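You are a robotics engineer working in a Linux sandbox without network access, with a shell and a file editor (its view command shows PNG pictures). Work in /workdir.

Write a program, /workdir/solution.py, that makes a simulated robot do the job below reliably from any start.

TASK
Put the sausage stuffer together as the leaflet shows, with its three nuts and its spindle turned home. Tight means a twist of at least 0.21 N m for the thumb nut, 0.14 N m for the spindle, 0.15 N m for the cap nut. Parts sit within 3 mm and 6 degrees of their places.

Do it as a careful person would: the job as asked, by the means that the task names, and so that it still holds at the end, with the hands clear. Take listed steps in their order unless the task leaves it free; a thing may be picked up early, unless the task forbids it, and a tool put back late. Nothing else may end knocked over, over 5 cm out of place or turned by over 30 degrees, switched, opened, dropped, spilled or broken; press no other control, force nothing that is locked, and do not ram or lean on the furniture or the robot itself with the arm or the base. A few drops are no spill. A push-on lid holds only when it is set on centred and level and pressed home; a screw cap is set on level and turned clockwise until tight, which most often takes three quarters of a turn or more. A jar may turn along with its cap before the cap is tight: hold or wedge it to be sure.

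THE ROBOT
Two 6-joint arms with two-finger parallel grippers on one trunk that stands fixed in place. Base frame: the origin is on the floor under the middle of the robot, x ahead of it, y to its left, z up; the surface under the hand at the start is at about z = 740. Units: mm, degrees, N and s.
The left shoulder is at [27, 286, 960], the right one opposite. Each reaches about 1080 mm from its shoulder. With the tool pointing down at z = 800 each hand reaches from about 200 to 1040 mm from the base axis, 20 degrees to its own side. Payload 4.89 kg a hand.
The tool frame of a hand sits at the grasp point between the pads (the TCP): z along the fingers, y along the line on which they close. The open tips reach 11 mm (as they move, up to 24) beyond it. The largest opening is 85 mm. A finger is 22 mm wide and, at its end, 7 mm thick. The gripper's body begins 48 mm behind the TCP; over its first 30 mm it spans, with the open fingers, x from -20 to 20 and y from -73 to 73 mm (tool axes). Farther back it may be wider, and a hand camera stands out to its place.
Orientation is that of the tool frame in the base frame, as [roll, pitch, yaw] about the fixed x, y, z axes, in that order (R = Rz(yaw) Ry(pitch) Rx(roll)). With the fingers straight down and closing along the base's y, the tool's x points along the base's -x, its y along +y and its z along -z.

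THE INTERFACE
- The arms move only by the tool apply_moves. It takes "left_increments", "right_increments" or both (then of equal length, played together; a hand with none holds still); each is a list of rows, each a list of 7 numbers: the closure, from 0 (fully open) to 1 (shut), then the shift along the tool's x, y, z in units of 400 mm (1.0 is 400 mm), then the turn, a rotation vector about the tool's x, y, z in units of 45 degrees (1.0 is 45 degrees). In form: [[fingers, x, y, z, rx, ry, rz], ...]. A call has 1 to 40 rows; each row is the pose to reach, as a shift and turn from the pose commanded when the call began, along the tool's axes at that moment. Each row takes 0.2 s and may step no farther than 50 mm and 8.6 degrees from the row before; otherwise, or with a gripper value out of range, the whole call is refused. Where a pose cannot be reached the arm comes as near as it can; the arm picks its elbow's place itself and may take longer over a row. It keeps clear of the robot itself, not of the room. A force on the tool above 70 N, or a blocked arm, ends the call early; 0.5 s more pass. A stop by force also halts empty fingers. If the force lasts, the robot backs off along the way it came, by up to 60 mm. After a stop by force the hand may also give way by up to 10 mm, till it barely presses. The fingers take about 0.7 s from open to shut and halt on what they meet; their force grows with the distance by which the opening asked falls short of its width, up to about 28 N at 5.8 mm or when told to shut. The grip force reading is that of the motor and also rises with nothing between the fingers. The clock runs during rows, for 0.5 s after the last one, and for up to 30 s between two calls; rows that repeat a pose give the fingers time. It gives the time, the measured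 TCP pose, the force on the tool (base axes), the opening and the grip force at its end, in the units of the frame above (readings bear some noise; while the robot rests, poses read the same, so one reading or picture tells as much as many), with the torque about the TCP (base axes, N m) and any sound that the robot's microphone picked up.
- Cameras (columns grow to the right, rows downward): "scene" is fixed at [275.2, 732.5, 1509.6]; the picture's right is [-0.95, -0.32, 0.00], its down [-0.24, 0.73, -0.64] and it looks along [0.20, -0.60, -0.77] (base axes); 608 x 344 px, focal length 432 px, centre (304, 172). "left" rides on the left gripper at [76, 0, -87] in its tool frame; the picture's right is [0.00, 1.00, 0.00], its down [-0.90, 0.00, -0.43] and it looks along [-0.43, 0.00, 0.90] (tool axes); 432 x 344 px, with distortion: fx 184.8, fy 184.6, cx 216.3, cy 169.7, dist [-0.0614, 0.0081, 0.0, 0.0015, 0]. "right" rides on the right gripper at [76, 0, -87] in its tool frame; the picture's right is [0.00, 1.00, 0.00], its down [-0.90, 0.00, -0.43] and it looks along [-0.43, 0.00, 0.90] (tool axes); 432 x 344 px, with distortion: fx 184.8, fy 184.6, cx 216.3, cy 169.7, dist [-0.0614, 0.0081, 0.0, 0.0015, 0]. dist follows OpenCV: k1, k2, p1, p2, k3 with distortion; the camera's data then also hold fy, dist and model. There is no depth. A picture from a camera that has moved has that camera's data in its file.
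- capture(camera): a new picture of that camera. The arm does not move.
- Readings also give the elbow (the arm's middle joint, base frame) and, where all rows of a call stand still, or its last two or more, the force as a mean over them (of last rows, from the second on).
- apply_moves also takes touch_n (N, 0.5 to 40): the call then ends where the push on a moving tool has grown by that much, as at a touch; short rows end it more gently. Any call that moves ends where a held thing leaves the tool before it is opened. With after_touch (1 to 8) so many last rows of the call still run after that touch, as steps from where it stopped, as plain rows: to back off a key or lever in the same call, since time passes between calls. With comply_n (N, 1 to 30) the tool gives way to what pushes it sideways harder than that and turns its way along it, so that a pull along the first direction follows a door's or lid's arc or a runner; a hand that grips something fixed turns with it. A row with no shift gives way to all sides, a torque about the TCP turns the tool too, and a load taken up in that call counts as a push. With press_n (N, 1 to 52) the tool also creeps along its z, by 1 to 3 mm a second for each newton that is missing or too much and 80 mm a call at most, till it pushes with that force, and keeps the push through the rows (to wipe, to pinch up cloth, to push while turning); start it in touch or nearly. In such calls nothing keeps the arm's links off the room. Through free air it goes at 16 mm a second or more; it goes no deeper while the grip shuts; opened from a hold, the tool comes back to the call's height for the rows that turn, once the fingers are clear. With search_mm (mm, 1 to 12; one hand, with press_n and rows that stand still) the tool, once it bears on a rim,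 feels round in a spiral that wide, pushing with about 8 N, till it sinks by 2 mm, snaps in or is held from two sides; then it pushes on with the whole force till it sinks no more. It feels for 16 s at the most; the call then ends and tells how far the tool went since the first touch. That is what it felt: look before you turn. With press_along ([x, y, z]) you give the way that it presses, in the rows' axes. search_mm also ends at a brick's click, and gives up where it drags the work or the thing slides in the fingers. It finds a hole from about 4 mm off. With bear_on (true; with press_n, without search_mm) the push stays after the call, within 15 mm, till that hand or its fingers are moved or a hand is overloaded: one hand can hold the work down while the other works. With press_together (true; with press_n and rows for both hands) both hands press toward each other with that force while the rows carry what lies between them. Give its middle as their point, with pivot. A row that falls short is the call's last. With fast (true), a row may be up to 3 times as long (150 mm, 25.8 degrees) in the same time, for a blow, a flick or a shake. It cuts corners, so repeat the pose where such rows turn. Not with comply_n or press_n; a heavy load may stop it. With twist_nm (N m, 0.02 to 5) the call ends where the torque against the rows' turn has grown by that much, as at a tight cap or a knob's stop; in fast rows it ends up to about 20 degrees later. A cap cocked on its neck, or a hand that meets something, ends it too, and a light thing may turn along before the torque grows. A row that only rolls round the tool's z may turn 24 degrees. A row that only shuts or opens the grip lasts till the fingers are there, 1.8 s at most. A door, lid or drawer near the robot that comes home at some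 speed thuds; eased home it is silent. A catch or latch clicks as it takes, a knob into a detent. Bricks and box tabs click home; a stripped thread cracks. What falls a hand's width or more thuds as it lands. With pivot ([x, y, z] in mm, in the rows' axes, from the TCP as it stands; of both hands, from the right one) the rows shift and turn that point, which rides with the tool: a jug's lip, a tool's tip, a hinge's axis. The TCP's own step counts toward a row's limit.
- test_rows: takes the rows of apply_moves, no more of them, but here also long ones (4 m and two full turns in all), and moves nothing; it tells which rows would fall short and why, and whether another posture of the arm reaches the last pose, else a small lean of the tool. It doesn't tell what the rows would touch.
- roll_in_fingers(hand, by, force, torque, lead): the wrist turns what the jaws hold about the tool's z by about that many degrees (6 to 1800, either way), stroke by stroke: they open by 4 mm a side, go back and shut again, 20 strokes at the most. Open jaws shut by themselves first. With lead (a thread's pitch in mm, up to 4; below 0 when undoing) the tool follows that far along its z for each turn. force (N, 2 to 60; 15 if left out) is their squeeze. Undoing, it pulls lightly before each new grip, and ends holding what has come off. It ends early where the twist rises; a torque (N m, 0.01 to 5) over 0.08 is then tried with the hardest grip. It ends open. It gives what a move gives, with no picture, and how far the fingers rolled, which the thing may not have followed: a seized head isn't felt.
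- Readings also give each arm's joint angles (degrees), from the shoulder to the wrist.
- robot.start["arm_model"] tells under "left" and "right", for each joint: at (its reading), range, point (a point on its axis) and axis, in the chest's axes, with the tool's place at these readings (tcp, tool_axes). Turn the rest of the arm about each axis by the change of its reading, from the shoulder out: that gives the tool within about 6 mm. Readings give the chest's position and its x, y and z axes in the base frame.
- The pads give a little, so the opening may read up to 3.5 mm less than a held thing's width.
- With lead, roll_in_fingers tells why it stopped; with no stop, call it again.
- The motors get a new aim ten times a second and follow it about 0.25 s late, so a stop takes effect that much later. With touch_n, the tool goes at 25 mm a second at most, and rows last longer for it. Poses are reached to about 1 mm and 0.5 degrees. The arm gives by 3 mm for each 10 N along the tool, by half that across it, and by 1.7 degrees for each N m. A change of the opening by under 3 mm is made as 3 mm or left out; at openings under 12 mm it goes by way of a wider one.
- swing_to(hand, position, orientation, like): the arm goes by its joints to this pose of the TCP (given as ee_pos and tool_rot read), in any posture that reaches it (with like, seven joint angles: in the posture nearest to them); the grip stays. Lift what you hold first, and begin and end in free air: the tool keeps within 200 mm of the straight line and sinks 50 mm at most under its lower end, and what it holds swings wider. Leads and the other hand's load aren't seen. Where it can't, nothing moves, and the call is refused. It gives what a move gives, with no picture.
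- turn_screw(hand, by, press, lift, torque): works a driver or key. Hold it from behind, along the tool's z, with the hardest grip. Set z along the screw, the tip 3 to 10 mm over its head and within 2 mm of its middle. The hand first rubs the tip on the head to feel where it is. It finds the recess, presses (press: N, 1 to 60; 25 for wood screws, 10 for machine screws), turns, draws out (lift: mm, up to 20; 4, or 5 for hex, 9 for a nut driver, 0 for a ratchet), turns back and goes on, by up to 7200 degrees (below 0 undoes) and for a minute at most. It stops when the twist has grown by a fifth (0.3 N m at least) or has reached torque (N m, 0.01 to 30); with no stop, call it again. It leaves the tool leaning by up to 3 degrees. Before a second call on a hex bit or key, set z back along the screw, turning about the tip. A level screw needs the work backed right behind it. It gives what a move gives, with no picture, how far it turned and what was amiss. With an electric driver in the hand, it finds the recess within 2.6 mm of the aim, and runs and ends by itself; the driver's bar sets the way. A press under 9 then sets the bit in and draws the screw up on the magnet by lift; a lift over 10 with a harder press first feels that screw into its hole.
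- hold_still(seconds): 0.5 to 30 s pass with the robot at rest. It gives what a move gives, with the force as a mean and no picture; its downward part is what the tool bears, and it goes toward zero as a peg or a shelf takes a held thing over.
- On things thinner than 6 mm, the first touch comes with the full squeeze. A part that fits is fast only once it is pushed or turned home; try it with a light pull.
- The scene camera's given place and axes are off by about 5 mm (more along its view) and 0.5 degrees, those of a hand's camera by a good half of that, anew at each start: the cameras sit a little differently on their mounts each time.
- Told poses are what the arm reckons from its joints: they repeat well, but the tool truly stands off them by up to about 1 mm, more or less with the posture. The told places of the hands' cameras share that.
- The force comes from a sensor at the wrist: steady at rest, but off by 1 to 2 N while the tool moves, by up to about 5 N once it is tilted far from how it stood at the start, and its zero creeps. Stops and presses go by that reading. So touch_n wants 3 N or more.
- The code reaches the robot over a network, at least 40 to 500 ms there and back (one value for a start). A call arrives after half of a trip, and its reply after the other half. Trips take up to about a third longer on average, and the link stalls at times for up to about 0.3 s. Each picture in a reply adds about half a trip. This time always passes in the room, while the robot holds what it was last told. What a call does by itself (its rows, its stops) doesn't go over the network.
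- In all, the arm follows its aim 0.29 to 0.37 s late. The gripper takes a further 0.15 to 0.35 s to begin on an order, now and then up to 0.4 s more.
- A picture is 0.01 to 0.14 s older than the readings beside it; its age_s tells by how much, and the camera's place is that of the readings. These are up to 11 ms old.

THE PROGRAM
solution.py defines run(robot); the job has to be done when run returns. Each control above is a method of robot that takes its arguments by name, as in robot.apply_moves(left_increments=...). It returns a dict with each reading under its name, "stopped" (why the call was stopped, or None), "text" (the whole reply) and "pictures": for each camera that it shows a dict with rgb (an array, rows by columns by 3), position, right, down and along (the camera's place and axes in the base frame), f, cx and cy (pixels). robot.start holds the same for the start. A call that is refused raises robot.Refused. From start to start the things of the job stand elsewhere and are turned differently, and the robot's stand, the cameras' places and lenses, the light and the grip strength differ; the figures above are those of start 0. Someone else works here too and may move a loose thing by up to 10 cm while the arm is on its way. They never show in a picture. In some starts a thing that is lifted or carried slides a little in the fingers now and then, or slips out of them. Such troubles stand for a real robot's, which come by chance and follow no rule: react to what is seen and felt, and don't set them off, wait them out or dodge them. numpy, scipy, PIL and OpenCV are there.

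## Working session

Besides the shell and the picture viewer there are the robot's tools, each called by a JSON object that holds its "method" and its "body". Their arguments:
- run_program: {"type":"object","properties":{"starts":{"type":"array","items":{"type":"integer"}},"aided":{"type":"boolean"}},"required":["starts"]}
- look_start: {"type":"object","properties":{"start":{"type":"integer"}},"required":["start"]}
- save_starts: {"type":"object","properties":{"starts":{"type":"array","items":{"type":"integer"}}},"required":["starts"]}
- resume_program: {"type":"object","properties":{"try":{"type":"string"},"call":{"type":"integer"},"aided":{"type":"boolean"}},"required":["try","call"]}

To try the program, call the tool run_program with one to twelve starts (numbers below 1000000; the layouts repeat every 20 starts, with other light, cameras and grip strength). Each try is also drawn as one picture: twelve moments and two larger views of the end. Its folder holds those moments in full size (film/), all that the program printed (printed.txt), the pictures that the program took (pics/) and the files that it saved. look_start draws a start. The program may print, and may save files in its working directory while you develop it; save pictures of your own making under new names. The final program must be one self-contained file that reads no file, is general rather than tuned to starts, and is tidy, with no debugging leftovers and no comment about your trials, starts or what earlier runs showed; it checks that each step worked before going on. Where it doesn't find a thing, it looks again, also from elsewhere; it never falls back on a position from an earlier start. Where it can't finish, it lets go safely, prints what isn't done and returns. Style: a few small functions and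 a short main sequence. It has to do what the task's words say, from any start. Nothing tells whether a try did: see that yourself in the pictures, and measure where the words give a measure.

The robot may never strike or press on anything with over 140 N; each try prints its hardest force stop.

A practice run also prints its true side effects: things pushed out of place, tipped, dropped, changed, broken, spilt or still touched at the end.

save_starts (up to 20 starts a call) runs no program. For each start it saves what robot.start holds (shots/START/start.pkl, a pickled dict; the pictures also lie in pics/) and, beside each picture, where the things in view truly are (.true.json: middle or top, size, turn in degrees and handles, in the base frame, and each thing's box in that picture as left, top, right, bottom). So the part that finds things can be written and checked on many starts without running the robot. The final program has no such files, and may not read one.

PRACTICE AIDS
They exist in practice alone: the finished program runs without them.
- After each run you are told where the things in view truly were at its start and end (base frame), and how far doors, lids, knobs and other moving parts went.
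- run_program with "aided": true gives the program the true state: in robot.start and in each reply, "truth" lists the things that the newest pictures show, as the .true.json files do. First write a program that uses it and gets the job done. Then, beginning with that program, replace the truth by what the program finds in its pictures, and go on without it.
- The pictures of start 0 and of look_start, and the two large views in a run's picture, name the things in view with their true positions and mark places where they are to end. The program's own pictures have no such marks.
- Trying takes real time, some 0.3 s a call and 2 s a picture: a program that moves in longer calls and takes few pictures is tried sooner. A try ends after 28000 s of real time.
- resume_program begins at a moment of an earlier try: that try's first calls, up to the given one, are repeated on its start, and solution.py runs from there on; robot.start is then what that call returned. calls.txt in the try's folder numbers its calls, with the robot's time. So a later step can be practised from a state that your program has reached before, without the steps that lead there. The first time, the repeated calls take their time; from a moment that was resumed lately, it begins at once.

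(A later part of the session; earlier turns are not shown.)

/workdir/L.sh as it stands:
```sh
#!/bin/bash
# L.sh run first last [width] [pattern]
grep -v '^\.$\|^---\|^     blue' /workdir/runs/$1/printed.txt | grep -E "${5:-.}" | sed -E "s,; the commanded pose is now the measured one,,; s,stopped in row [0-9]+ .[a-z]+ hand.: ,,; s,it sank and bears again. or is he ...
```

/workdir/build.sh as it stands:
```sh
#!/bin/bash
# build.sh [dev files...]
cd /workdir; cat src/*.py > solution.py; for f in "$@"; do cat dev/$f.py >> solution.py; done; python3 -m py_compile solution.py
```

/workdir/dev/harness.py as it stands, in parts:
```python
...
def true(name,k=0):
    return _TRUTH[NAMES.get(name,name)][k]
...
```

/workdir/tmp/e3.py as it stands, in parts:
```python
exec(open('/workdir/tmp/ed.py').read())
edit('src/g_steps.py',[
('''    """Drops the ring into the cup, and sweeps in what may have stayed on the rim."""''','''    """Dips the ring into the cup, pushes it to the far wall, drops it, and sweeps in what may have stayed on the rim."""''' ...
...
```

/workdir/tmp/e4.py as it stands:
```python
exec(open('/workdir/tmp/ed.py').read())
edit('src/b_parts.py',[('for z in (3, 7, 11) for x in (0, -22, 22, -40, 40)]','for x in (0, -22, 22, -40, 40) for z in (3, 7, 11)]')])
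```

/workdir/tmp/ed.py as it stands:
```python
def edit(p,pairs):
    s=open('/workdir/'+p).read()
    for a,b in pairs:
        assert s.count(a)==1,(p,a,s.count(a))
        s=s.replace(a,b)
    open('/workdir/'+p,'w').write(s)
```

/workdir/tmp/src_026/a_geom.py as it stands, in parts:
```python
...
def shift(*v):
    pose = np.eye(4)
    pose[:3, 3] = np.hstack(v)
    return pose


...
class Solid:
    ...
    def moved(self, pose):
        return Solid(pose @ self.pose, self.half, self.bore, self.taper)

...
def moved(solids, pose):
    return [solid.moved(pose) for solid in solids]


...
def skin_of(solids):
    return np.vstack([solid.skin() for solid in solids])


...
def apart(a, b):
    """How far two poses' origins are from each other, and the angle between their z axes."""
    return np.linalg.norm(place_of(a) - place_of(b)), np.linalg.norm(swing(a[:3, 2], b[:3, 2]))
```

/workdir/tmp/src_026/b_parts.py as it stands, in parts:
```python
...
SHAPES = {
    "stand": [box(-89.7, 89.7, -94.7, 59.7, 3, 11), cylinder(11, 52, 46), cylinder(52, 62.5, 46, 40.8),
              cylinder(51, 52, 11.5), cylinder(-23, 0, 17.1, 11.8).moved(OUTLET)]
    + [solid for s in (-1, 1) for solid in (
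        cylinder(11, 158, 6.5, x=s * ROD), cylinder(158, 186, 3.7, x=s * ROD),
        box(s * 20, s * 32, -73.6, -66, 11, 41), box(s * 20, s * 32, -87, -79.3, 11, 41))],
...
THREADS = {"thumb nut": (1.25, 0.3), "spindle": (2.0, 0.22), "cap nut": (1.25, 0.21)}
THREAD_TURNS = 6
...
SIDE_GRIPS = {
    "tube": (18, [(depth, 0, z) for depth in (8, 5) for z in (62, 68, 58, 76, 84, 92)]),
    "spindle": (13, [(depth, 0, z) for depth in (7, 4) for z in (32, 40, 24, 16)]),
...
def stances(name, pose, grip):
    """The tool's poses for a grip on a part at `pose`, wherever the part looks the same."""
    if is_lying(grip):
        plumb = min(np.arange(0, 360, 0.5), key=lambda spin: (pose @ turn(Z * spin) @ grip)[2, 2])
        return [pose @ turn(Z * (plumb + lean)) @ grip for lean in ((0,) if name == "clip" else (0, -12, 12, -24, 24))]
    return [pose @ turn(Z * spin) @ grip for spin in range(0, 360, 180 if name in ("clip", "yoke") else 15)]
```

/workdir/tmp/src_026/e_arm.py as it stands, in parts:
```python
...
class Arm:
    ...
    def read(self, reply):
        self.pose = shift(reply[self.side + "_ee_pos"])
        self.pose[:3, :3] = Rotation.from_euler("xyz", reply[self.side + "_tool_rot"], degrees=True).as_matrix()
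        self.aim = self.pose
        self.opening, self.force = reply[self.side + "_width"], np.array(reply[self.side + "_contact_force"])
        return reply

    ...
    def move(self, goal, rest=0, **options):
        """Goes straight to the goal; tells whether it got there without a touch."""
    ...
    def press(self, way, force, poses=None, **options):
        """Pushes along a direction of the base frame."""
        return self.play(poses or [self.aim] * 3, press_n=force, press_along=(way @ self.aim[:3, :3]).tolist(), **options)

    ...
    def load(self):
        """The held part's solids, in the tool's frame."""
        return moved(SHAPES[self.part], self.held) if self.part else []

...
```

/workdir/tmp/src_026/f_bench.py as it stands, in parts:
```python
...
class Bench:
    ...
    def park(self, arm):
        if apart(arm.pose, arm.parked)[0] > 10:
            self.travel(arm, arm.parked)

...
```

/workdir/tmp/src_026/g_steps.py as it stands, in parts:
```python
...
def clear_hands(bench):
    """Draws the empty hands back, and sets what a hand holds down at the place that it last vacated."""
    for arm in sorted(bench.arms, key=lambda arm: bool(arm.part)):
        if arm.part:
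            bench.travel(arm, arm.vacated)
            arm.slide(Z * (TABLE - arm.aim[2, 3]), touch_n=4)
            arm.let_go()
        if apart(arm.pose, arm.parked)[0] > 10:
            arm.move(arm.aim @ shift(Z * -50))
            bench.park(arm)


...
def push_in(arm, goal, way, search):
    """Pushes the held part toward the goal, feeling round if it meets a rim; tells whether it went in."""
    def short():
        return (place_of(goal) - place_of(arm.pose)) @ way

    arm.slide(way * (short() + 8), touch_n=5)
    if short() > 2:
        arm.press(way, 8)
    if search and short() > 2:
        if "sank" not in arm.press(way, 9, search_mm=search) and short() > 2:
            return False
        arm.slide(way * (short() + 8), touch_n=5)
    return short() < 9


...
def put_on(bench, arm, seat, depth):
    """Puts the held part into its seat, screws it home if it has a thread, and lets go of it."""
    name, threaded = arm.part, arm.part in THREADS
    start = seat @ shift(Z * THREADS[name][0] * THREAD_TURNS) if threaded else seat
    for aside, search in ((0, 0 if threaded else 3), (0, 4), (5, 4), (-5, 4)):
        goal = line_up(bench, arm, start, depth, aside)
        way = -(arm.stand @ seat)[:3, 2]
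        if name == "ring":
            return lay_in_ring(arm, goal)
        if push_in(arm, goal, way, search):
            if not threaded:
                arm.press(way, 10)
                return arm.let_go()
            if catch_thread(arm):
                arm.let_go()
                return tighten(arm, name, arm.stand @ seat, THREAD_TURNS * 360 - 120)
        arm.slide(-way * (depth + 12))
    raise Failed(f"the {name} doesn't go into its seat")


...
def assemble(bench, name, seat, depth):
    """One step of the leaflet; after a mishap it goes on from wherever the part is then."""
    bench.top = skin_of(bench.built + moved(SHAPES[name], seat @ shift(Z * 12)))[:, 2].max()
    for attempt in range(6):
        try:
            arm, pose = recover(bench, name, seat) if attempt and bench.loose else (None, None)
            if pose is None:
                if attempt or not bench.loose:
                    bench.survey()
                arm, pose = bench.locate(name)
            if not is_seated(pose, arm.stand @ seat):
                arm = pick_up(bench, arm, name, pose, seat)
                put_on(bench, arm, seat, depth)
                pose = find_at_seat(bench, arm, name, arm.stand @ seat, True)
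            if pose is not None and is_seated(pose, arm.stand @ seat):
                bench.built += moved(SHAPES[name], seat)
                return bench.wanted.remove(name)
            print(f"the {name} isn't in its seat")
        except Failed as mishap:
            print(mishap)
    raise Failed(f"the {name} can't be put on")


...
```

```bash
cd /workdir; python3 - <<'E'
import json,glob,numpy as np
for s in range(20):
    T=None
    for f in glob.glob('shots/%d/pics/*.true.json'%s)+glob.glob('shots/%d/*.true.json'%s):
        j=json.load(open(f)); j=j if isinstance(j,list) else j.get('things',j)
        for t in j:
            if t['name']=='stuffer stand': T=t
    if not T: print(s,'none'); continue
    c=np.array(T['centre'][:2]); a=np.radians(T['yaw']); u=np.array([np.cos(a),np.sin(a)]); v=np.array([-u[1],u[0]]); o=c+17.5*v
    D=[np.linalg.norm(p-[60,-420]) for p in (o,o+66*u,o-66*u)]
    print(s,o.round(),T['yaw'],np.round(D),'zmax',[int(720+np.sqrt(817**2-(np.sqrt(d*d-133**2)-100)**2)) for d in D])
E
for s in 48 51 53; do echo == $s; ./L.sh 026_start$s 1 400 220 | grep -v 'stand_in_place\|survey' | grep -B14 -A3 -E "^the |^something" | grep -v 'STEP\|DONE' | cut -c1-190; done
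```

```text
0 [573. 125.] -19.0 [748. 777. 723.] zmax [1232, 1193, 1262]
1 [519. 189.] -73.0 [763. 726. 803.] zmax [1213, 1259, 1154]
2 [429.  75.] 24.0 [617. 676. 561.] zmax [1363, 1312, 1405]
3 [621. 192.] -82.0 [831. 790. 874.] zmax [1106, 1174, 1009]
4 [457. 152.] 21.0 [696. 752. 643.] zmax [1291, 1227, 1342]
5 [572. 113.] 26.0 [739. 801. 678.] zmax [1243, 1157, 1310]
6 [488. 232.] -105.0 [780. 718. 843.] zmax [1189, 1268, 1081]
7 [512.  52.] 37.0 [654. 719. 589.] zmax [1332, 1267, 1385]
8 [429. 197.] -176.0 [719. 683. 758.] zmax [1267, 1305, 1219]
9 [572. 139.] -77.0 [758. 723. 797.] zmax [1219, 1263, 1163]
10 [525. 119.] -100.0 [712. 656. 769.] zmax [1275, 1330, 1204]
11 [533.  97.] -81.0 [701. 662. 744.] zmax [1287, 1325, 1238]
12 [484.  78.] -97.0 [654. 600. 710.] zmax [1332, 1377, 1277]
13 [596.  52.] -23.0 [714. 745. 688.] zmax [1272, 1236, 1300]
14 [425. 194.] 88.0 [714. 772. 657.] zmax [1273, 1200, 1330]
15 [464. 105.] -21.0 [663. 685. 647.] zmax [1324, 1303, 1338]
16 [478. 261.] -73.0 [799. 757. 844.] zmax [1160, 1221, 1079]
17 [424. 147.] -31.0 [674. 679. 675.] zmax [1314, 1309, 1313]
18 [604. 132.] 74.0 [775. 834. 718.] zmax [1196, 1100, 1268]
19 [639. 147.] -72.0 [810. 783. 842.] zmax [1142, 1184, 1084]
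== 48
[236 548s] fit grasp yoke q0.84 d [-0.3 -0.2 0.2] [-0. 0.1 0.1] err[-0.4 -0.1 0.2] tilt0 1
[237 549s] width yoke 30.0
[240 555s] held yoke q0.77 [ 0.6 -0.2 -0.1] [-0.1 0.1 0.1] err[-0.9 -0.5 0. ] tilt1 (was [-0.3 -0.3 -0.1])
[245 561s] held yoke q0.80 [ 0.7 -0.1 -0.4] [-0. 0.5 0.2] err[-0.3 0.1 -0.1] tilt1 (was [ 0.3 0.2 -0.5])
 #246 apply right {'touch_n': 5} p=[429.5, 195.9, 947.3] f=[0.1, 0.0, -2.1] w=30.0 :: touch
 #247 apply right {'press_n': 8} p=[429.3, 195.9, 939.9] f=[0.2, -1.3, -1.9] w=30.0 :: 
 #248 apply right {'press_n': 9, 'search_mm': 3} p=[428.8, 195.3, 931.1] f=[-0.5, -0.6, 1.3] w=30.0 :: went [-0.5, -0.5, -3.9] | SANK
 #249 apply right {'touch_n': 5} p=[428.8, 195.3, 931.1] f=[-0.3, 0.2, -0.8] w=30.0 :: touch
[249 575s] push_in True left [ 0.5 1.3 -6.1] angle -45 gap 5.8
 #250 apply right {'press_n': 10} p=[428.8, 195.3, 931.1] f=[-1.2, -1.6, 8.6] w=30.0 :: 
[253 580s] fit find_at_seat yoke q0.83 d [-0.3 -1.4 5. ] [ 0.2 -4.3 -0.2] err[ 0.3 0.3 -2. ] tilt5 1
[255 583s] fit find_at_seat yoke q0.79 d [-1. -1.2 6.2] [-0.2 -4.9 -0.3] err[-0.3 0.3 -0.8] tilt5 2
[258 591s] fit find_at_seat yoke q0.76 d [-0.8 -1.1 6.3] [-0.3 -4.8 -0.2] err[-0.1 0.4 -0.7] tilt5 3
[258 591s] best find_at_seat yoke q0.76 [-0.1 1.4 -6.3] [-2.6 -4.1 0.2] err[-0.1 0.4 -0.7] tilt5 (was [ 0. 1.5 -7. ])
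the yoke isn't in its seat
[265 605s] fit find_at_seat yoke q0.83 d [-0.1 -1.3 4.9] [ 0.6 -4.4 -0.2] err[ 0.2 0.6 -2.1] tilt5 1
[267 610s] fit find_at_seat yoke q0.77 d [-0.5 -1.2 6. ] [ 1.2 -5. -0.3] err[-0.2 0.7 -1.1] tilt5 2
[270 617s] fit find_at_seat yoke q0.79 d [-1. -1.2 6.2] [ 1.1 -4.9 -0.3] err[-0.7 0.8 -0.9] tilt5 3
== 51
[18 34s] fit measure_stand stand q0.72 d [-1.1 -2.9 0. ] [ 0. 0. -0.2] err[-0.3 -0.1 0. ] tilt0 3
[37 74s] fit measure_stand stand q0.55 d [-1.2 1.9 0. ] [0. 0. 0.1] err[-0.1 -0.2 0. ] tilt0 3
[45 122s] recognise tube 0.25 [632. 276. 760.] [-0.9 -0.44 0.03] err[-0.4 0.2 1.2] tilt11 | 0.24 [632. 276. 760.] [-0.9 -0.44 0.03] err[-0.4 0.2 1.2] tilt11
[45 122s] grip tube [ 7.8 -1.7 92. ] open 34 angle -148 lean 12 gaps [ 5.8 8.5 10.2]
[52 146s] fit grasp tube q0.63 d [-0.6 -0.2 0.4] [-0.4 0.1 0. ] err[-0.8 -0.4 1.6] tilt11 1
[53 148s] width tube 16.7
 #54 apply left {} p=[551.6, 232.1, 941.8] f=[0.5, 0.1, 0.3] w=9.2 :: the held thing left the tool
the tube slipped out of the fingers
[61 170s] fit find_at_seat tube q0.15 d [-1.5 -0.5 -0.6] [-1.3 -0.1 -0. ] err[ -91.9 -177.5 12.5] tilt172 1
[63 175s] fit find_at_seat tube q0.17 d [ 1.8 -2.5 -4.7] [-1.7 0.4 -0. ] err[ -88.4 -179.9 8.9] tilt172 2
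[66 183s] fit find_at_seat tube q0.12 d [ 0.4 1.1 -4.4] [-5.1 1.3 -0. ] err[ -89.5 -177.1 12.3] tilt172 3
== 53
[267 618s] width cover 38.5
[270 623s] held cover q0.55 [-0.2 0. 2.2] [ 0. 0.1 -0. ] err[ 0.6 0.4 -2.1] tilt0 (was [0.5 0.3 0.1])
[275 631s] held cover q0.56 [ 0.2 -0. -0.6] [-0. 0.5 0. ] err[ 0.5 -0.3 -1.2] tilt0 (was [ 0.6 -0.2 -1.7])
 #276 apply right {'touch_n': 5} p=[595.7, 54.5, 910.5] f=[-0.1, -0.1, -0.2] w=38.5 :: touch
[276 634s] push_in True left [-0.3 0. 2.2] angle 5 gap 11.1
 #277 apply right {'press_n': 10} p=[595.7, 54.6, 910.5] f=[-1.3, -1.6, 9.8] w=38.5 :: 
[280 639s] fit find_at_seat cover q0.64 d [-0. -0.1 -1.4] [-0.7 0.8 -0. ] err[-0.2 -0.3 -1.4] tilt0 1
[288 658s] recognise yoke 0.38 [ 654. -339. 743.] [0. 0. 1.] err[ 0.3 -0.2 -0.7] tilt0 | 0.00 [ 723. -338. 744.] [0. 0. 1.] err[69. 1.4 0.1] tilt0
[288 658s] fit settle yoke q0.74 d [0. 0.1 0. ] [ 0. 0. -0.1] err[ 0.4 -0.1 0. ] tilt0 2
[288 658s] grip yoke [ 0. -0. 3.] open 40 angle 6 lean 0 gaps [4.1 5.1 8.1]
 #291 apply right {'touch_n': 7} p=[654.2, -339.5, 782.4] f=[0.7, -0.2, 0.1] w=40.2 :: touch
[291 671s] width yoke 40.2
something is in the right hand's way
[298 683s] fit find_at_seat yoke q0.30 d [ 0.3 0.1 -1.5] [ 0.2 -0.7 -0.2] err[ 14.9 359.5 152.5] tilt0 1
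[300 687s] fit find_at_seat yoke q0.27 d [-0.7 0.1 -1.9] [-0.8 2.2 -0.6] err[ 14.3 359.4 152. ] tilt0 2
[303 695s] fit find_at_seat yoke q0.27 d [ 0.5 1.1 -3. ] [ 2.6 -0.9 -0.2] err[ 15. 360.2 151. ] tilt0 3
```

```bash
cd /workdir; cat > tmp/e5.py <<'E'
exec(open('/workdir/tmp/ed.py').read())
edit('src/b_parts.py',[('(62, 68, 58, 76, 84, 92)','(62, 68, 58, 76, 84)'),('else 15)]','else 6)]')])
edit('src/g_steps.py',[
('''    bench.top = skin_of(bench.built + moved(SHAPES[name], seat @ shift(Z * 12)))[:, 2].max()
''','''    bench.top = skin_of(bench.built)[:, 2].max()
'''),
('''    start = seat @ shift(Z * THREADS[name][0] * THREAD_TURNS) if threaded else seat
''','''    start = seat @ shift(Z * THREADS[name][0] * THREAD_TURNS) if threaded else seat
    bench.top = max(bench.top, skin_of(moved(SHAPES[name], start))[:, 2].max())
'''),
('''        if apart(arm.pose, arm.parked)[0] > 10:
            arm.move(arm.aim @ shift(Z * -50))
            bench.park(arm)
''','''        if arm.pose[2, 2] > -0.85:
            arm.move(arm.aim @ shift(Z * -50))
        bench.park(arm)
'''),
])
E
python3 tmp/e5.py; python3 tmp/t_grip.py | grep tube; ./L.sh 026_start51 1 60 220 | grep -v 'stand_in_place\|survey\|find_at' | sed -n '10,30p'; cat runs/026_start*/printed.txt | grep -E 'recognise spindle|grasp spindle' | cut -c1-110
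```

```text
019_start1 tube [ 7.8 -1.7 62. ] open 34 angle -11 lean 12 gaps [ 7.8  8.2 12.2] 5.9s
019_start19 tube [ 8.  0. 62.] open 34 angle -8 lean 0 gaps [ 9.3 13.  17. ] 7.1s
019_start2 tube [ 8. -0. 62.] open 28 angle 126 lean 6 gaps [2.2 3.6 6.6] 4.0s
019_start4 tube [ 5.  0. 68.] open 34 angle -38 lean 2 gaps [ 3.2 13.2 17.2] 6.3s
019_start6 tube [ 8.  0. 62.] open 34 angle -21 lean 1 gaps [ 7.7 12.4 13.1] 5.9s
019_start7 tube [ 7.8 -1.7 62. ] open 34 angle 4 lean 12 gaps [ 8.4  9.5 10.2] 5.1s
023_start1 tube [ 7.8 -1.7 62. ] open 34 angle -11 lean 12 gaps [ 8.2  8.2 12.2] 6.2s
023_start10 tube [ 8.  0. 58.] open 23.0 angle 124 lean 6 gaps [0.9 3.6 7.6] 5.4s
023_start14 tube [ 8. -0. 68.] open 34 angle 119 lean 5 gaps [3.9 4.4 7.9] 7.4s
023_start4 tube [ 7.8  1.7 84. ] open 34 angle -36 lean 12 gaps [ 5.2  9.9 10.8] 5.9s
023_start6 tube [ 8. -0. 62.] open 34 angle -22 lean 0 gaps [ 7.7 12.  13.1] 6.9s
023_start7 tube [ 7.8 -1.7 62. ] open 34 angle 4 lean 12 gaps [ 8.3  9.8 12.3] 6.8s
[95 269s] recognise tube 0.25 [576. 283. 760.] [-0.89 -0.46 0.02] err[-0.1 -0. 1.2] tilt172 | 0.25 [576. 283. 760.] [-0.89 -0.46 0.02] err[-0.1 -0. 1.2] tilt172
[95 269s] grip tube [ 7.8 1.7 62. ] open 34 angle -149 lean 12 gaps [4.1 5.3 9.3]
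[103 300s] fit grasp tube q0.67 d [-0.2 -0.1 -0. ] [-0.1 0. 0. ] err[-0.3 -0.1 1.2] tilt172 1
[104 302s] width tube 18.0
[107 307s] held tube q0.59 [-0.8 -0.2 1.8] [ 0. -0.9 -0.2] err[-0.9 0.1 0.5] tilt160 (was [-0.2 0.3 1.5])
[112 321s] held tube q0.65 [-0.6 -0.1 1.7] [ 0. -1.1 -0.1] err[-0.8 0.1 0.7] tilt159 (was [-0.2 0.1 1.4])
 #113 apply left {'touch_n': 5} p=[406.7, 76.2, 787.7] f=[0.4, -0.2, 0.0] w=18.0 :: touch
 #114 apply left {'press_n': 8} p=[413.3, 77.0, 787.7] f=[-0.4, 0.2, 0.0] w=18.0 :: 
 #115 apply left {'press_n': 9, 'search_mm': 3} p=[433.1, 77.5, 789.2] f=[-2.4, 1.0, 0.8] w=18.0 :: went [2.3, -2.6, 0.8] | SANK
 #116 apply left {'touch_n': 5} p=[433.3, 77.8, 789.2] f=[-0.9, 0.7, -0.6] w=18.0 :: touch
[116 340s] push_in True left [-2.7 1.8 -1.7] angle -143 gap 6.0
 #117 apply left {'press_n': 10} p=[433.5, 77.9, 789.4] f=[-12.2, 1.1, 2.7] w=18.0 :: 
[120 346s] DONE tube err[-1.4 1. 1. ] tilt158
[120 346s] STEP 1 clip
[129 367s] recognise clip 0.37 [445. 310. 745.] [0. 0. 1.] err[-0.2 0. 1.3] tilt0 | 0.07 [445. 302. 750.] [0. 0. 1.] err[-0. -7.7 5.9] tilt0
[129 367s] fit settle clip q0.86 d [-0. 0.1 0. ] [0. 0. 0.] err[-0.2 0.2 0. ] tilt0 2
[129 367s] grip clip [-0. 0. 42.] open 21 angle 87 lean 0 gaps [28.3 30. 42.2]
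[136 382s] fit grasp clip q0.78 d [-0.1 0.7 0.2] [-0.2 -0. 0.2] err[-0.2 0.9 0.2] tilt0 1
[137 384s] width clip 4.8
 #147 apply left {'touch_n': 5} p=[458.1, 83.4, 820.2] f=[0.2, -0.4, 0.4] w=4.8 :: touch
[147 408s] push_in True left [-0.3 0.4 0.1] angle -55 gap 6.7
[323 1025s]   recognise spindle 0.10 [ 633. -219.  750.] [-0.99  0.04  0.12] err[-0.3 -1.4 -1.1] tilt83 | 0.09
[330 1046s]   fit grasp spindle q0.56 d [-0.7  2.8  0.1] [-1.3  0.  -0. ] err[-0.9  0.2  0.1] tilt83 1
[354 1092s]   fit grasp spindle q0.61 d [-0.4  0.2 -0. ] [0.2 0.2 0. ] err[0.5 0.3 0.4] tilt46 1
[371 1105s]   recognise spindle 0.11 [505. -71. 752.] [-0.79 -0.6   0.12] err[ 0.7 -1.1  0.6] tilt83 | 0.11 [5
[378 1126s]   fit grasp spindle q0.69 d [-0.9  1.3 -0.2] [-0.8  0.  -0. ] err[ 0.2 -0.3 -0.1] tilt83 1
[402 1168s]   fit grasp spindle q0.53 d [ 0.6 -0.6  0.7] [-0.1  0.4 -0. ] err[ 0.8 -0.4 -0.7] tilt47 1
[335 1032s]   recognise spindle 0.06 [ 489. -207.  748.] [0.81 0.57 0.15] err[ 1.3  0.6 -1.5] tilt83 | 0.06 [ 
[342 1053s]   fit grasp spindle q0.46 d [-0.8  0.4 -0.3] [0.1 0.  0. ] err[ 0.7  0.4 -0.8] tilt83 1
[365 1094s]   fit grasp spindle q0.67 d [ 0.2  0.4 -0.2] [-0.2 -0.2  0. ] err[-0.4 -0.6 -0. ] tilt46 1
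[389 1225s]   recognise spindle 0.08 [ 366. -164.  756.] [ 0.39 -0.92 -0.01] err[ 0.9 -0.8 -2.5] tilt93 | 0.08
[395 1244s]   fit grasp spindle q0.68 d [ 2.1  1.3 -0. ] [1.2 0.  0. ] err[ 0.6 -0.1  0.2] tilt93 1
[415 1285s]   fit grasp spindle q0.48 d [ 0.3  0.4 -0. ] [ 0.  -0.1 -0. ] err[0.6 0.6 0.8] tilt45 1
[435 1331s]   recognise spindle 0.06 [ 443. -192.  765.] [-0.67  0.7  -0.23] err[-0.4  1.3 -2.9] tilt101 | 0.0
[443 1357s]   fit grasp spindle q0.53 d [ 3.4 -1.7  0.1] [0.3 0.1 0. ] err[ 2.4 -1.7  2. ] tilt101 1
[466 1400s]   fit grasp spindle q0.60 d [-0.3  0.3 -0. ] [ 0.  -0.1  0. ] err[-0.   1.2  1. ] tilt45 1
[333 1006s]   recognise spindle 0.08 [ 371. -101.  749.] [0.13 0.98 0.12] err[-0.2  0.9 -1.9] tilt83 | 0.07 [ 
[340 1027s]   fit grasp spindle q0.66 d [-1.  -0.9 -0.5] [0.2 0.1 0. ] err[-0.5 -0.3 -0.1] tilt83 1
[363 1069s]   fit grasp spindle q0.70 d [ 0.4 -0.3  0.2] [-0.1  0.1 -0. ] err[ 0.2 -0.4  0.3] tilt45 1
[333 976s]   recognise spindle 0.05 [ 456. -209.  748.] [-0.4   0.91  0.15] err[-0.5  0.2 -1.9] tilt83 | 0.04 
[341 1000s]   fit grasp spindle q0.49 d [ 0.2 -3.5 -0.8] [0.6 0.  0. ] err[ 1.5 -2.4  1.1] tilt83 1
[364 1042s]   fit grasp spindle q0.64 d [0.2 0.  0.2] [ 0.   0.1 -0. ] err[ 1.5 -0.6  0.1] tilt46 1
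```

```bash
cd /workdir; cat > tmp/e6.py <<'E'
exec(open('/workdir/tmp/ed.py').read())
edit('src/g_steps.py',[("        arm.press(way, 8)\n","        arm.press(way, 8, [arm.aim] * 12)\n")])
E
python3 tmp/e6.py; ./build.sh harness log; cp -r src tmp/src_028
```

```text
(no output)
```

{"method": "run_program", "body": {"starts": [60,62,72,75,78,79,63,66], "aided": true}}

```text
start 60: the program ran to its end; ended at 1631 s after 444 calls; force stops 0; side effects: none; picture: runs/028_start60/film.png
truly, at the start (base frame, mm): stuffer stand middle [567.0, 108.0, 833.0], turned -19.0 degrees; sealing ring middle [495.0, 435.0, 754.0], turned -90.0 degrees; filled barrel middle [627.0, 414.0, 786.0], turned -166.0 degrees; piston middle [477.0, -126.0, 763.0], turned -89.0 degrees; barrel cover middle [667.0, -125.0, 755.0], turned -89.0 degrees; yoke middle [619.0, -286.0, 752.0], turned 1.0 degrees; hand grip middle [570.0, -120.0, 752.0], turned -89.0 degrees; stuffing tube middle [633.0, 311.0, 764.0], turned -90.0 degrees; locking clip middle [495.0, 310.0, 773.0], turned -90.0 degrees; thumb nut middle [623.0, -214.0, 750.0], turned 16.0 degrees; thumb nut middle [444.0, -251.0, 750.0], turned 88.0 degrees; spindle middle [573.0, -199.0, 793.0], turned -89.0 degrees; cap nut middle [678.0, -215.0, 752.0], turned -89.0 degrees; spindle tray middle [573.0, -194.0, 753.0], turned -89.0 degrees; barrel tray middle [580.0, 375.0, 752.0], turned -90.0 degrees; salt shaker middle [850.0, -670.0, 898.0], turned -90.0 degrees
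truly, at the end (base frame, mm): stuffer stand middle [567.0, 108.0, 833.0], turned -19.0 degrees; filled barrel middle [573.0, 124.0, 839.0], turned 163.0 degrees; barrel cover middle [572.0, 125.0, 887.0], turned -67.0 degrees; yoke middle [573.0, 124.0, 906.0], turned -19.0 degrees; hand grip middle [574.0, 125.0, 971.0], turned -70.0 degrees; stuffing tube middle [542.0, 33.0, 771.0], turned -19.0 degrees; locking clip middle [548.0, 52.0, 783.0], turned 161.0 degrees; thumb nut middle [511.0, 146.0, 921.0], turned 38.0 degrees; thumb nut middle [636.0, 102.0, 921.0], turned 104.0 degrees; spindle middle [573.0, 124.0, 940.0], turned -60.0 degrees; cap nut middle [573.0, 124.0, 988.0], turned -73.0 degrees; spindle tray middle [573.0, -194.0, 753.0], turned -89.0 degrees; barrel tray middle [580.0, 375.0, 752.0], turned -90.0 degrees
-----------------------------------------------------------------------------------------------------------------------------------------------------------------------------------------------------------------------------------------------------------------------------------------------------------------------------------------------------------------------------------------------------------------------------------------------------------------------------------------------------------------------------------------------------------------------------------------------------------------------------------------------------------------------------------------------------------------------------------------------------------------------------------------------------------------------------------------------------------------------------------------------------------------------------------------------------------------------------------------------------------------------------------------------------------------------------------------------------------------------------------------------------------------------------------------------------------------------------------------------------------------------------------------------------------------------------------------------------------------------------------------------------------------------------------------------------------------------------------------------------------------------------------------------------------------------------------------------------------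----------------------------------------------------------------------------------------------------------------------------------------------------------------------------------------------------------------------------------------------------------------------------------------------------------------------------------------------------------------------------------------------------------------------------------------------------------------------------------------------------------------------------------------------------------------------------------------------------------------------------------------------------------------------------------------------------------------------------------------------------------------------------------------------------------------------------------------------------------------------------------------------------------------------------------------------------------------------------------------

start 62: the program ran to its end; ended at 1778 s after 530 calls; force stops 0; side effects: none; picture: runs/028_start62/film.png
truly, at the start (base frame, mm): stuffer stand middle [436.0, 59.0, 833.0], turned 24.0 degrees; sealing ring middle [345.0, 385.0, 754.0], turned -90.0 degrees; filled barrel middle [500.0, 385.0, 786.0], turned -90.0 degrees; piston middle [323.0, -153.0, 763.0], turned -87.0 degrees; barrel cover middle [513.0, -144.0, 755.0], turned -87.0 degrees; yoke middle [472.0, -307.0, 752.0], turned 3.0 degrees; hand grip middle [416.0, -144.0, 752.0], turned -87.0 degrees; stuffing tube middle [495.0, 239.0, 757.0], turned -148.0 degrees; locking clip middle [345.0, 260.0, 773.0], turned -90.0 degrees; thumb nut middle [319.0, -249.0, 750.0], turned -87.0 degrees; thumb nut middle [344.0, -345.0,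 750.0], turned 168.0 degrees; spindle middle [412.0, -255.0, 756.0], turned -100.0 degrees; cap nut middle [567.0, -226.0, 752.0], turned 138.0 degrees; sausage stuffer leaflet middle [723.0, 6.0, 873.0], turned -86.0 degrees; spindle tray middle [422.0, -218.0, 753.0], turned -87.0 degrees; barrel tray middle [430.0, 325.0, 752.0], turned -90.0 degrees
truly, at the end (base frame, mm): stuffer stand middle [436.0, 59.0, 833.0], turned 24.0 degrees; filled barrel middle [429.0, 75.0, 839.0], turned -132.0 degrees; barrel cover middle [429.0, 74.0, 887.0], turned -63.0 degrees; yoke middle [429.0, 76.0, 906.0], turned 25.0 degrees; hand grip middle [429.0, 75.0, 971.0], turned -69.0 degrees; stuffing tube middle [468.0, -12.0, 771.0], turned 25.0 degrees; locking clip middle [460.0, 5.0, 783.0], turned 24.0 degrees; thumb nut middle [489.0, 102.0, 921.0], turned -137.0 degrees; thumb nut middle [368.0, 48.0, 921.0], turned -76.0 degrees; spindle middle [429.0, 76.0, 940.0], turned -87.0 degrees; cap nut middle [429.0, 76.0, 988.0], turned 168.0 degrees; spindle tray middle [422.0, -218.0, 753.0], turned -87.0 degrees; barrel tray middle [430.0, 325.0, 752.0], turned -90.0 degrees
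------------------------------------------------------------------------------------------------------------------------------------------------------------------------------------------------------------------------------------------------------------------------------------------------------------------------------------------------------------------------------------------------------------------------------------------------------------------------------------------------------------------------------------------------------------------------------------------------------------------------------------------------------------------------------------------------------------------------------------------------------------------------------------------------------------------------------------------------------------------------------------------------------------------------------------------------------------------------------------------------------------------------------------------------------------------------------------------------------------------------------------------------------------------------------------------------------------------------------------------------------------------------------------------------------------------------------------------------------------------------------------------------------------------------------------------------------------------------------------------------------------------------------------------------------------------------------------------------------------------------------------------------------------------------------------------------------------------------------------------------------------------------------------------------------------------------------------------------------------------------------------------------------------------------------------------------------------------------------------------------------------------------------------------------------------------------------------------------------------------------------------------------------------------------------------------------------------------------------------------------------------------------------------------------------------------------------------------------------------------------------------------------------------------------------------------------------------------------------------------------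---------------------------------------------------------------------------------------------------

start 72: the program ran to its end; ended at 1707 s after 485 calls; force stops 0; side effects: none; picture: runs/028_start72/film.png
truly, at the start (base frame, mm): stuffer stand middle [467.0, 80.0, 833.0], turned -97.0 degrees; sealing ring middle [339.0, 439.0, 754.0], turned -87.0 degrees; filled barrel middle [464.0, 437.0, 786.0], turned 43.0 degrees; piston middle [335.0, -115.0, 763.0], turned -90.0 degrees; barrel cover middle [525.0, -117.0, 755.0], turned -90.0 degrees; yoke middle [475.0, -277.0, 752.0], turned 0.0 degrees; hand grip middle [428.0, -111.0, 752.0], turned -90.0 degrees; stuffing tube middle [483.0, 322.0, 764.0], turned -87.0 degrees; locking clip middle [345.0, 314.0, 773.0], turned -87.0 degrees; thumb nut middle [481.0, -224.0, 750.0], turned -146.0 degrees; thumb nut middle [356.0, -282.0, 750.0], turned 129.0 degrees; spindle middle [399.0, -230.0, 756.0], turned -3.0 degrees; cap nut middle [312.0, -215.0, 752.0], turned 43.0 degrees; sausage stuffer leaflet middle [723.0, 114.0, 873.0], turned -91.0 degrees; spindle tray middle [430.0, -185.0, 753.0], turned -90.0 degrees; shaker tray middle [790.0, -740.0, 874.0], turned -90.0 degrees
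truly, at the end (base frame, mm): stuffer stand middle [467.0, 80.0, 833.0], turned -97.0 degrees; filled barrel middle [484.0, 78.0, 839.0], turned -18.0 degrees; barrel cover middle [484.0, 79.0, 887.0], turned -72.0 degrees; yoke middle [484.0, 79.0, 906.0], turned 83.0 degrees; hand grip middle [484.0, 79.0, 971.0], turned -83.0 degrees; stuffing tube middle [389.0, 89.0, 771.0], turned -96.0 degrees; locking clip middle [408.0, 87.0, 783.0], turned 84.0 degrees; thumb nut middle [476.0, 13.0, 921.0], turned -92.0 degrees; thumb nut middle [492.0, 144.0, 921.0], turned 162.0 degrees; spindle middle [484.0, 79.0, 940.0], turned -124.0 degrees; cap nut middle [484.0, 79.0, 988.0], turned 68.0 degrees; spindle tray middle [430.0, -185.0, 753.0], turned -90.0 degrees; barrel tray middle [427.0, 383.0, 752.0], turned -87.0 degrees
--------------------------------------------------------------------------------------------------------------------------------------------------------------------------------------------------------------------------------------------------------------------------------------------------------------------------------------------------------------------------------------------------------------------------------------------------------------------------------------------------------------------------------------------------------------------------------------------------------------------------------------------------------------------------------------------------------------------------------------------------------------------------------------------------------------------------------------------------------------------------------------------------------------------------------------------------------------------------------------------------------------------------------------------------------------------------------------------------------------------------------------------------------------------------------------------------------------------------------------------------------------------------------------------------------------------------------------------------------------------------------------------------------------------------------------------------------------------------------------------------------------------------------------------------------------------------------------------------------------------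-------------------------------------------------------------------------------------------------------------------------------------------------------------------------------------------------------------------------------------------------------------------------------------------------------------------------------------------------------------------------------------------------------------------------------------------------------------------------------------------------------------------------------------------------------------------------------------------------------------------------------------------------------------------------------------------------------------------------------------------------------------------------------------------------------------------------------------------------------------------------------------------------------------------------------------------------------------------------------

start 75: the program ran to its end; ended at 1743 s after 539 calls; force stops 0; side effects: none; picture: runs/028_start75/film.png
truly, at the start (base frame, mm): stuffer stand middle [458.0, 89.0, 833.0], turned -21.0 degrees; sealing ring middle [338.0, 434.0, 754.0], turned -93.0 degrees; filled barrel middle [447.0, 432.0, 786.0], turned -20.0 degrees; piston middle [320.0, -134.0, 763.0], turned -89.0 degrees; barrel cover middle [520.0, -133.0, 755.0], turned 1.0 degrees; yoke middle [463.0, -293.0, 752.0], turned 1.0 degrees; hand grip middle [413.0, -128.0, 752.0], turned -89.0 degrees; stuffing tube middle [487.0, 295.0, 757.0], turned 18.0 degrees; locking clip middle [331.0, 309.0, 773.0], turned -93.0 degrees; thumb nut middle [318.0, -212.0, 750.0], turned 6.0 degrees; thumb nut middle [303.0, -311.0, 750.0], turned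 -34.0 degrees; spindle middle [433.0, -231.0, 756.0], turned 38.0 degrees; cap nut middle [522.0, -222.0, 752.0], turned -89.0 degrees; salt shaker middle [700.0, -670.0, 898.0], turned -90.0 degrees; sausage stuffer leaflet middle [710.0, 192.0, 873.0], turned -88.0 degrees; shaker tray middle [790.0, -740.0, 874.0], turned -90.0 degrees
truly, at the end (base frame, mm): stuffer stand middle [458.0, 89.0, 833.0], turned -21.0 degrees; filled barrel middle [465.0, 106.0, 839.0], turned -64.0 degrees; barrel cover middle [465.0, 106.0, 887.0], turned 22.0 degrees; yoke middle [465.0, 105.0, 906.0], turned -20.0 degrees; hand grip middle [464.0, 105.0, 971.0], turned -74.0 degrees; stuffing tube middle [431.0, 16.0, 771.0], turned -20.0 degrees; locking clip middle [438.0, 34.0, 783.0], turned 159.0 degrees; thumb nut middle [526.0, 82.0, 921.0], turned 11.0 degrees; thumb nut middle [403.0, 129.0, 921.0], turned 44.0 degrees; spindle middle [465.0, 105.0, 940.0], turned -79.0 degrees; cap nut middle [465.0, 105.0, 988.0], turned -63.0 degrees; spindle tray middle [417.0, -202.0, 753.0], turned -89.0 degrees; barrel tray middle [419.0, 370.0, 752.0], turned -93.0 degrees
---------------------------------------------------------------------------------------------------------------------------------------------------------------------------------------------------------------------------------------------------------------------------------------------------------------------------------------------------------------------------------------------------------------------------------------------------------------------------------------------------------------------------------------------------------------------------------------------------------------------------------------------------------------------------------------------------------------------------------------------------------------------------------------------------------------------------------------------------------------------------------------------------------------------------------------------------------------------------------------------------------------------------------------------------------------------------------------------------------------------------------------------------------------------------------------------------------------------------------------------------------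------------------------------------------------------------------------------------------------------------------------------------------------------------------------------------------------------------------------------------------------------------------------------------------------------------------------------------------------------------------------------------------------------------------------------------------------------------------------------------------------------------------------------------------------------------------------------------------------------------------------------------------------------------------------------------------------------------------------------------------------------------------------------------------------------------------------------------------------------------------------------------------------------------------------------------------------------------------------------------------------------------------------------------------------------------------------------------------------------------------------------------------------------------------------------------------------------------------------------------------------------------------------------------------------------------------------------------------

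start 78: the program ran to its end; ended at 1597 s after 461 calls; force stops 0; side effects: none; picture: runs/028_start78/film.png
truly, at the start (base frame, mm): stuffer stand middle [621.0, 127.0, 833.0], turned 74.0 degrees; sealing ring middle [495.0, 485.0, 754.0], turned -90.0 degrees; filled barrel middle [640.0, 442.0, 786.0], turned -18.0 degrees; piston middle [482.0, -79.0, 763.0], turned -91.0 degrees; barrel cover middle [672.0, -85.0, 755.0], turned -91.0 degrees; yoke middle [619.0, -244.0, 752.0], turned -1.0 degrees; hand grip middle [575.0, -77.0, 752.0], turned -91.0 degrees; stuffing tube middle [658.0, 249.0, 753.0], turned -67.0 degrees; locking clip middle [495.0, 360.0, 773.0], turned -90.0 degrees; thumb nut middle [641.0, -167.0, 750.0], turned -2.0 degrees; thumb nut middle [498.0, -259.0, 750.0], turned -80.0 degrees; spindle middle [502.0, -157.0, 756.0], turned 30.0 degrees; cap nut middle [703.0, -173.0, 752.0], turned -4.0 degrees; sausage stuffer leaflet middle [872.0, 82.0, 873.0], turned -86.0 degrees; barrel tray middle [580.0, 425.0, 752.0], turned -90.0 degrees; spindle tray middle [575.0, -151.0, 753.0], turned -91.0 degrees
truly, at the end (base frame, mm): stuffer stand middle [620.0, 128.0, 833.0], turned 74.0 degrees; filled barrel middle [603.0, 133.0, 839.0], turned -23.0 degrees; barrel cover middle [604.0, 133.0, 887.0], turned -67.0 degrees; yoke middle [604.0, 132.0, 906.0], turned 74.0 degrees; hand grip middle [604.0, 132.0, 971.0], turned -84.0 degrees; stuffing tube middle [696.0, 106.0, 771.0], turned -104.0 degrees; locking clip middle [677.0, 111.0, 783.0], turned -106.0 degrees; thumb nut middle [585.0, 69.0, 921.0], turned 9.0 degrees; thumb nut middle [622.0, 196.0, 921.0], turned -118.0 degrees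; spindle middle [604.0, 132.0, 940.0], turned -96.0 degrees; barrel tray middle [580.0, 425.0, 752.0], turned -90.0 degrees; spindle tray middle [575.0, -151.0, 753.0], turned -91.0 degrees
-------------------------------------------------------------------------------------------------------------------------------------------------------------------------------------------------------------------------------------------------------------------------------------------------------------------------------------------------------------------------------------------------------------------------------------------------------------------------------------------------------------------------------------------------------------------------------------------------------------------------------------------------------------------------------------------------------------------------------------------------------------------------------------------------------------------------------------------------------------------------------------------------------------------------------------------------------------------------------------------------------------------------------------------------------------------------------------------------------------------------------------------------------------------------------------------------------------------------------------------------------------------------------------------------------------------------------------------------------------------------------------------------------------------------------------------------------------------------------------------------------------------------------------------------------------------------------------------------------------------------------------------------------------------------------------------------------------------------------------------------------------------------------------------------------------------------------------------------------------------------------------------------------------------------------------------------------------------------------------------------------------------------------------------------------------------------------------------------------------------------------------------------------------------------------------------------------------------------------------------------------------------------------------------------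--------------------------------------------------------------------------------------------------------------------------------------------------------------------------------------------------------------------------------------------------------------------------------------------------

start 79: the program ran to its end; ended at 1438 s after 431 calls; force stops 0; side effects: none; picture: runs/028_start79/film.png
truly, at the start (base frame, mm): stuffer stand middle [622.0, 142.0, 833.0], turned -72.0 degrees; sealing ring middle [495.0, 499.0, 754.0], turned -90.0 degrees; filled barrel middle [672.0, 496.0, 786.0], turned -125.0 degrees; piston middle [482.0, -79.0, 763.0], turned -95.0 degrees; barrel cover middle [671.0, -97.0, 755.0], turned -95.0 degrees; yoke middle [607.0, -252.0, 752.0], turned -5.0 degrees; hand grip middle [575.0, -83.0, 752.0], turned -95.0 degrees; stuffing tube middle [635.0, 376.0, 764.0], turned -90.0 degrees; locking clip middle [496.0, 374.0, 773.0], turned -90.0 degrees; thumb nut middle [464.0, -173.0, 750.0], turned -95.0 degrees; thumb nut middle [451.0, -231.0, 750.0], turned -143.0 degrees; spindle middle [570.0, -162.0, 793.0], turned -95.0 degrees; cap nut middle [619.0, -167.0, 752.0], turned -6.0 degrees; salt shaker middle [850.0, -620.0, 898.0], turned -90.0 degrees; sausage stuffer leaflet middle [873.0, 178.0, 873.0], turned -90.0 degrees; spindle tray middle [570.0, -157.0, 753.0], turned -95.0 degrees
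truly, at the end (base frame, mm): stuffer stand middle [621.0, 142.0, 833.0], turned -72.0 degrees; filled barrel middle [638.0, 147.0, 839.0], turned -155.0 degrees; barrel cover middle [639.0, 147.0, 887.0], turned -64.0 degrees; yoke middle [638.0, 147.0, 906.0], turned 108.0 degrees; stuffing tube middle [547.0, 117.0, 771.0], turned -71.0 degrees; locking clip middle [565.0, 124.0, 783.0], turned 108.0 degrees; thumb nut middle [659.0, 85.0, 921.0], turned -87.0 degrees; thumb nut middle [618.0, 210.0, 921.0], turned -116.0 degrees; cap nut middle [638.0, 147.0, 988.0], turned 15.0 degrees; barrel tray middle [581.0, 439.0, 752.0], turned -90.0 degrees; spindle tray middle [570.0, -157.0, 753.0], turned -95.0 degrees
----------------------------------------------------------------------------------------------------------------------------------------------------------------------------------------------------------------------------------------------------------------------------------------------------------------------------------------------------------------------------------------------------------------------------------------------------------------------------------------------------------------------------------------------------------------------------------------------------------------------------------------------------------------------------------------------------------------------------------------------------------------------------------------------------------------------------------------------------------------------------------------------------------------------------------------------------------------------------------------------------------------------------------------------------------------------------------------------------------------------------------------------------------------------------------------------------------------------------------------------------------------------------------------------------------------------------------------------------------------------------------------------------------------------------------------------------------------------------------------------------------------------------------------------------------------------------------------------------------------------------------------------------------------------------------------------------------------------------------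-----------------------------------------------------------------------------------------------------------------------------------------------------------------------------------------------------------------------------------------------------------------------------------------------------------------------------------------------------------------------------------------------------------------------------------------------------------------------------------------------------------------------------------------------------------------------------------------------------------------------------------------------------------------------------------------------------------------------------------------------------------------------------------------------------------------------------------------------------------------

start 63: the program ran to its end; ended at 1739 s after 449 calls; force stops 0; side effects: none; picture: runs/028_start63/film.png
truly, at the start (base frame, mm): stuffer stand middle [604.0, 190.0, 833.0], turned -82.0 degrees; sealing ring middle [473.0, 546.0, 754.0], turned -83.0 degrees; filled barrel middle [583.0, 522.0, 786.0], turned 22.0 degrees; piston middle [476.0, -12.0, 763.0], turned -91.0 degrees; barrel cover middle [666.0, -16.0, 755.0], turned -91.0 degrees; yoke middle [614.0, -176.0, 752.0], turned -1.0 degrees; hand grip middle [569.0, -9.0, 752.0], turned -91.0 degrees; stuffing tube middle [643.0, 396.0, 761.0], turned 3.0 degrees; locking clip middle [489.0, 422.0, 773.0], turned -83.0 degrees; thumb nut middle [499.0, -113.0, 750.0], turned -64.0 degrees; thumb nut middle [497.0, -204.0, 750.0], turned 135.0 degrees; spindle middle [425.0, -81.0, 759.0], turned 12.0 degrees; cap nut middle [633.0, -118.0, 752.0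], turned 128.0 degrees; sausage stuffer leaflet middle [866.0, 215.0, 873.0], turned -92.0 degrees; barrel tray middle [565.0, 497.0, 752.0], turned -83.0 degrees; spindle tray middle [571.0, -83.0, 753.0], turned -91.0 degrees
truly, at the end (base frame, mm): stuffer stand middle [604.0, 190.0, 833.0], turned -82.0 degrees; filled barrel middle [622.0, 192.0, 839.0], turned -24.0 degrees; barrel cover middle [622.0, 192.0, 887.0], turned -76.0 degrees; yoke middle [621.0, 192.0, 906.0], turned 98.0 degrees; hand grip middle [621.0, 192.0, 971.0], turned -82.0 degrees; stuffing tube middle [526.0, 179.0, 771.0], turned -82.0 degrees; locking clip middle [545.0, 182.0, 783.0], turned 98.0 degrees; thumb nut middle [612.0, 257.0, 921.0], turned -51.0 degrees; thumb nut middle [630.0, 127.0, 921.0], turned 62.0 degrees; spindle middle [621.0, 192.0, 940.0], turned -45.0 degrees; cap nut middle [621.0, 192.0, 988.0], turned 139.0 degrees; barrel tray middle [565.0, 497.0, 752.0], turned -83.0 degrees
----------------------------------------------------------------------------------------------------------------------------------------------------------------------------------------------------------------------------------------------------------------------------------------------------------------------------------------------------------------------------------------------------------------------------------------------------------------------------------------------------------------------------------------------------------------------------------------------------------------------------------------------------------------------------------------------------------------------------------------------------------------------------------------------------------------------------------------------------------------------------------------------------------------------------------------------------------------------------------------------------------------------------------------------------------------------------------------------------------------------------------------------------------------------------------------------------------------------------------------------------------------------------------------------------------------------------------------------------------------------------------------------------------------------------------------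-----------------------------------------------------------------------------------------------------------------------------------------------------------------------------------------------------------------------------------------------------------------------------------------------------------------------------------------------------------------------------------------------------------------------------------------------------------------------------------------------------------------------------------------------------------------------------------------------------------------------------------------------------------------------------------------------------------------------------------------------------------------------------------------------------------------------------------------------------------------------------------------------------------------------------------------------------------------------------------------------------------------------------------------------------------------------------------------------------------------------------------------------------------

start 66: the program ran to its end; ended at 1605 s after 465 calls; force stops 0; side effects: none; picture: runs/028_start66/film.png
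truly, at the start (base frame, mm): stuffer stand middle [471.0, 237.0, 833.0], turned -105.0 degrees; sealing ring middle [395.0, 585.0, 754.0], turned -90.0 degrees; filled barrel middle [508.0, 572.0, 786.0], turned -66.0 degrees; piston middle [368.0, 30.0, 763.0], turned -91.0 degrees; barrel cover middle [558.0, 25.0, 755.0], turned -91.0 degrees; yoke middle [506.0, -134.0, 752.0], turned -1.0 degrees; hand grip middle [461.0, 32.0, 752.0], turned -91.0 degrees; stuffing tube middle [533.0, 461.0, 764.0], turned -90.0 degrees; locking clip middle [395.0, 460.0, 773.0], turned -90.0 degrees; thumb nut middle [357.0, -65.0, 750.0], turned -91.0 degrees; thumb nut middle [328.0, -161.0, 750.0], turned 54.0 degrees; spindle middle [409.0, -79.0, 756.0], turned 16.0 degrees; cap nut middle [533.0, -69.0, 752.0], turned 49.0 degrees; sausage stuffer leaflet middle [765.0, 279.0, 873.0], turned -92.0 degrees; barrel tray middle [480.0, 525.0, 752.0], turned -90.0 degrees; spindle tray middle [462.0, -42.0, 753.0], turned -91.0 degrees
truly, at the end (base frame, mm): stuffer stand middle [472.0, 236.0, 833.0], turned -104.0 degrees; filled barrel middle [489.0, 232.0, 839.0], turned -87.0 degrees; barrel cover middle [488.0, 233.0, 887.0], turned -76.0 degrees; yoke middle [489.0, 232.0, 906.0], turned 76.0 degrees; hand grip middle [489.0, 233.0, 971.0], turned -81.0 degrees; stuffing tube middle [396.0, 255.0, 771.0], turned -104.0 degrees; locking clip middle [415.0, 251.0, 783.0], turned -105.0 degrees; thumb nut middle [473.0, 168.0, 921.0], turned -39.0 degrees; thumb nut middle [506.0, 295.0, 921.0], turned -10.0 degrees; spindle middle [489.0, 232.0, 940.0], turned -31.0 degrees; cap nut middle [489.0, 232.0, 988.0], turned 61.0 degrees; barrel tray middle [480.0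, 525.0, 752.0], turned -90.0 degrees; salt shaker middle [750.0, -520.0, 898.0], turned -90.0 degrees
-----------------------------------------------------------------------------------------------------------------------------------------------------------------------------------------------------------------------------------------------------------------------------------------------------------------------------------------------------------------------------------------------------------------------------------------------------------------------------------------------------------------------------------------------------------------------------------------------------------------------------------------------------------------------------------------------------------------------------------------------------------------------------------------------------------------------------------------------------------------------------------------------------------------------------------------------------------------------------------------------------------------------------------------------------------------------------------------------------------------------------------------------------------------------------------------------------------------------------------------------------------------------------------------------------------------------------------------------------------------------------------------------------------------------------------------------------------------------------------------------------------------------------------------------------------------------------------------------------------------------------------------------------------------------------------------------------------------------------------------------------------------------------------------------------------------------------------------------------------------------------------------------------------------------------------------------------------------------------------------------------------------------------------------------------------------------------------------------------------------------------------------------------------------------------------------------------------------------------------------------------------------------------------------------------------------------------------------------------------------------------------------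----------------------------------------------------------------------------------------------------------------------------------------------------------------------------------------------------------
```

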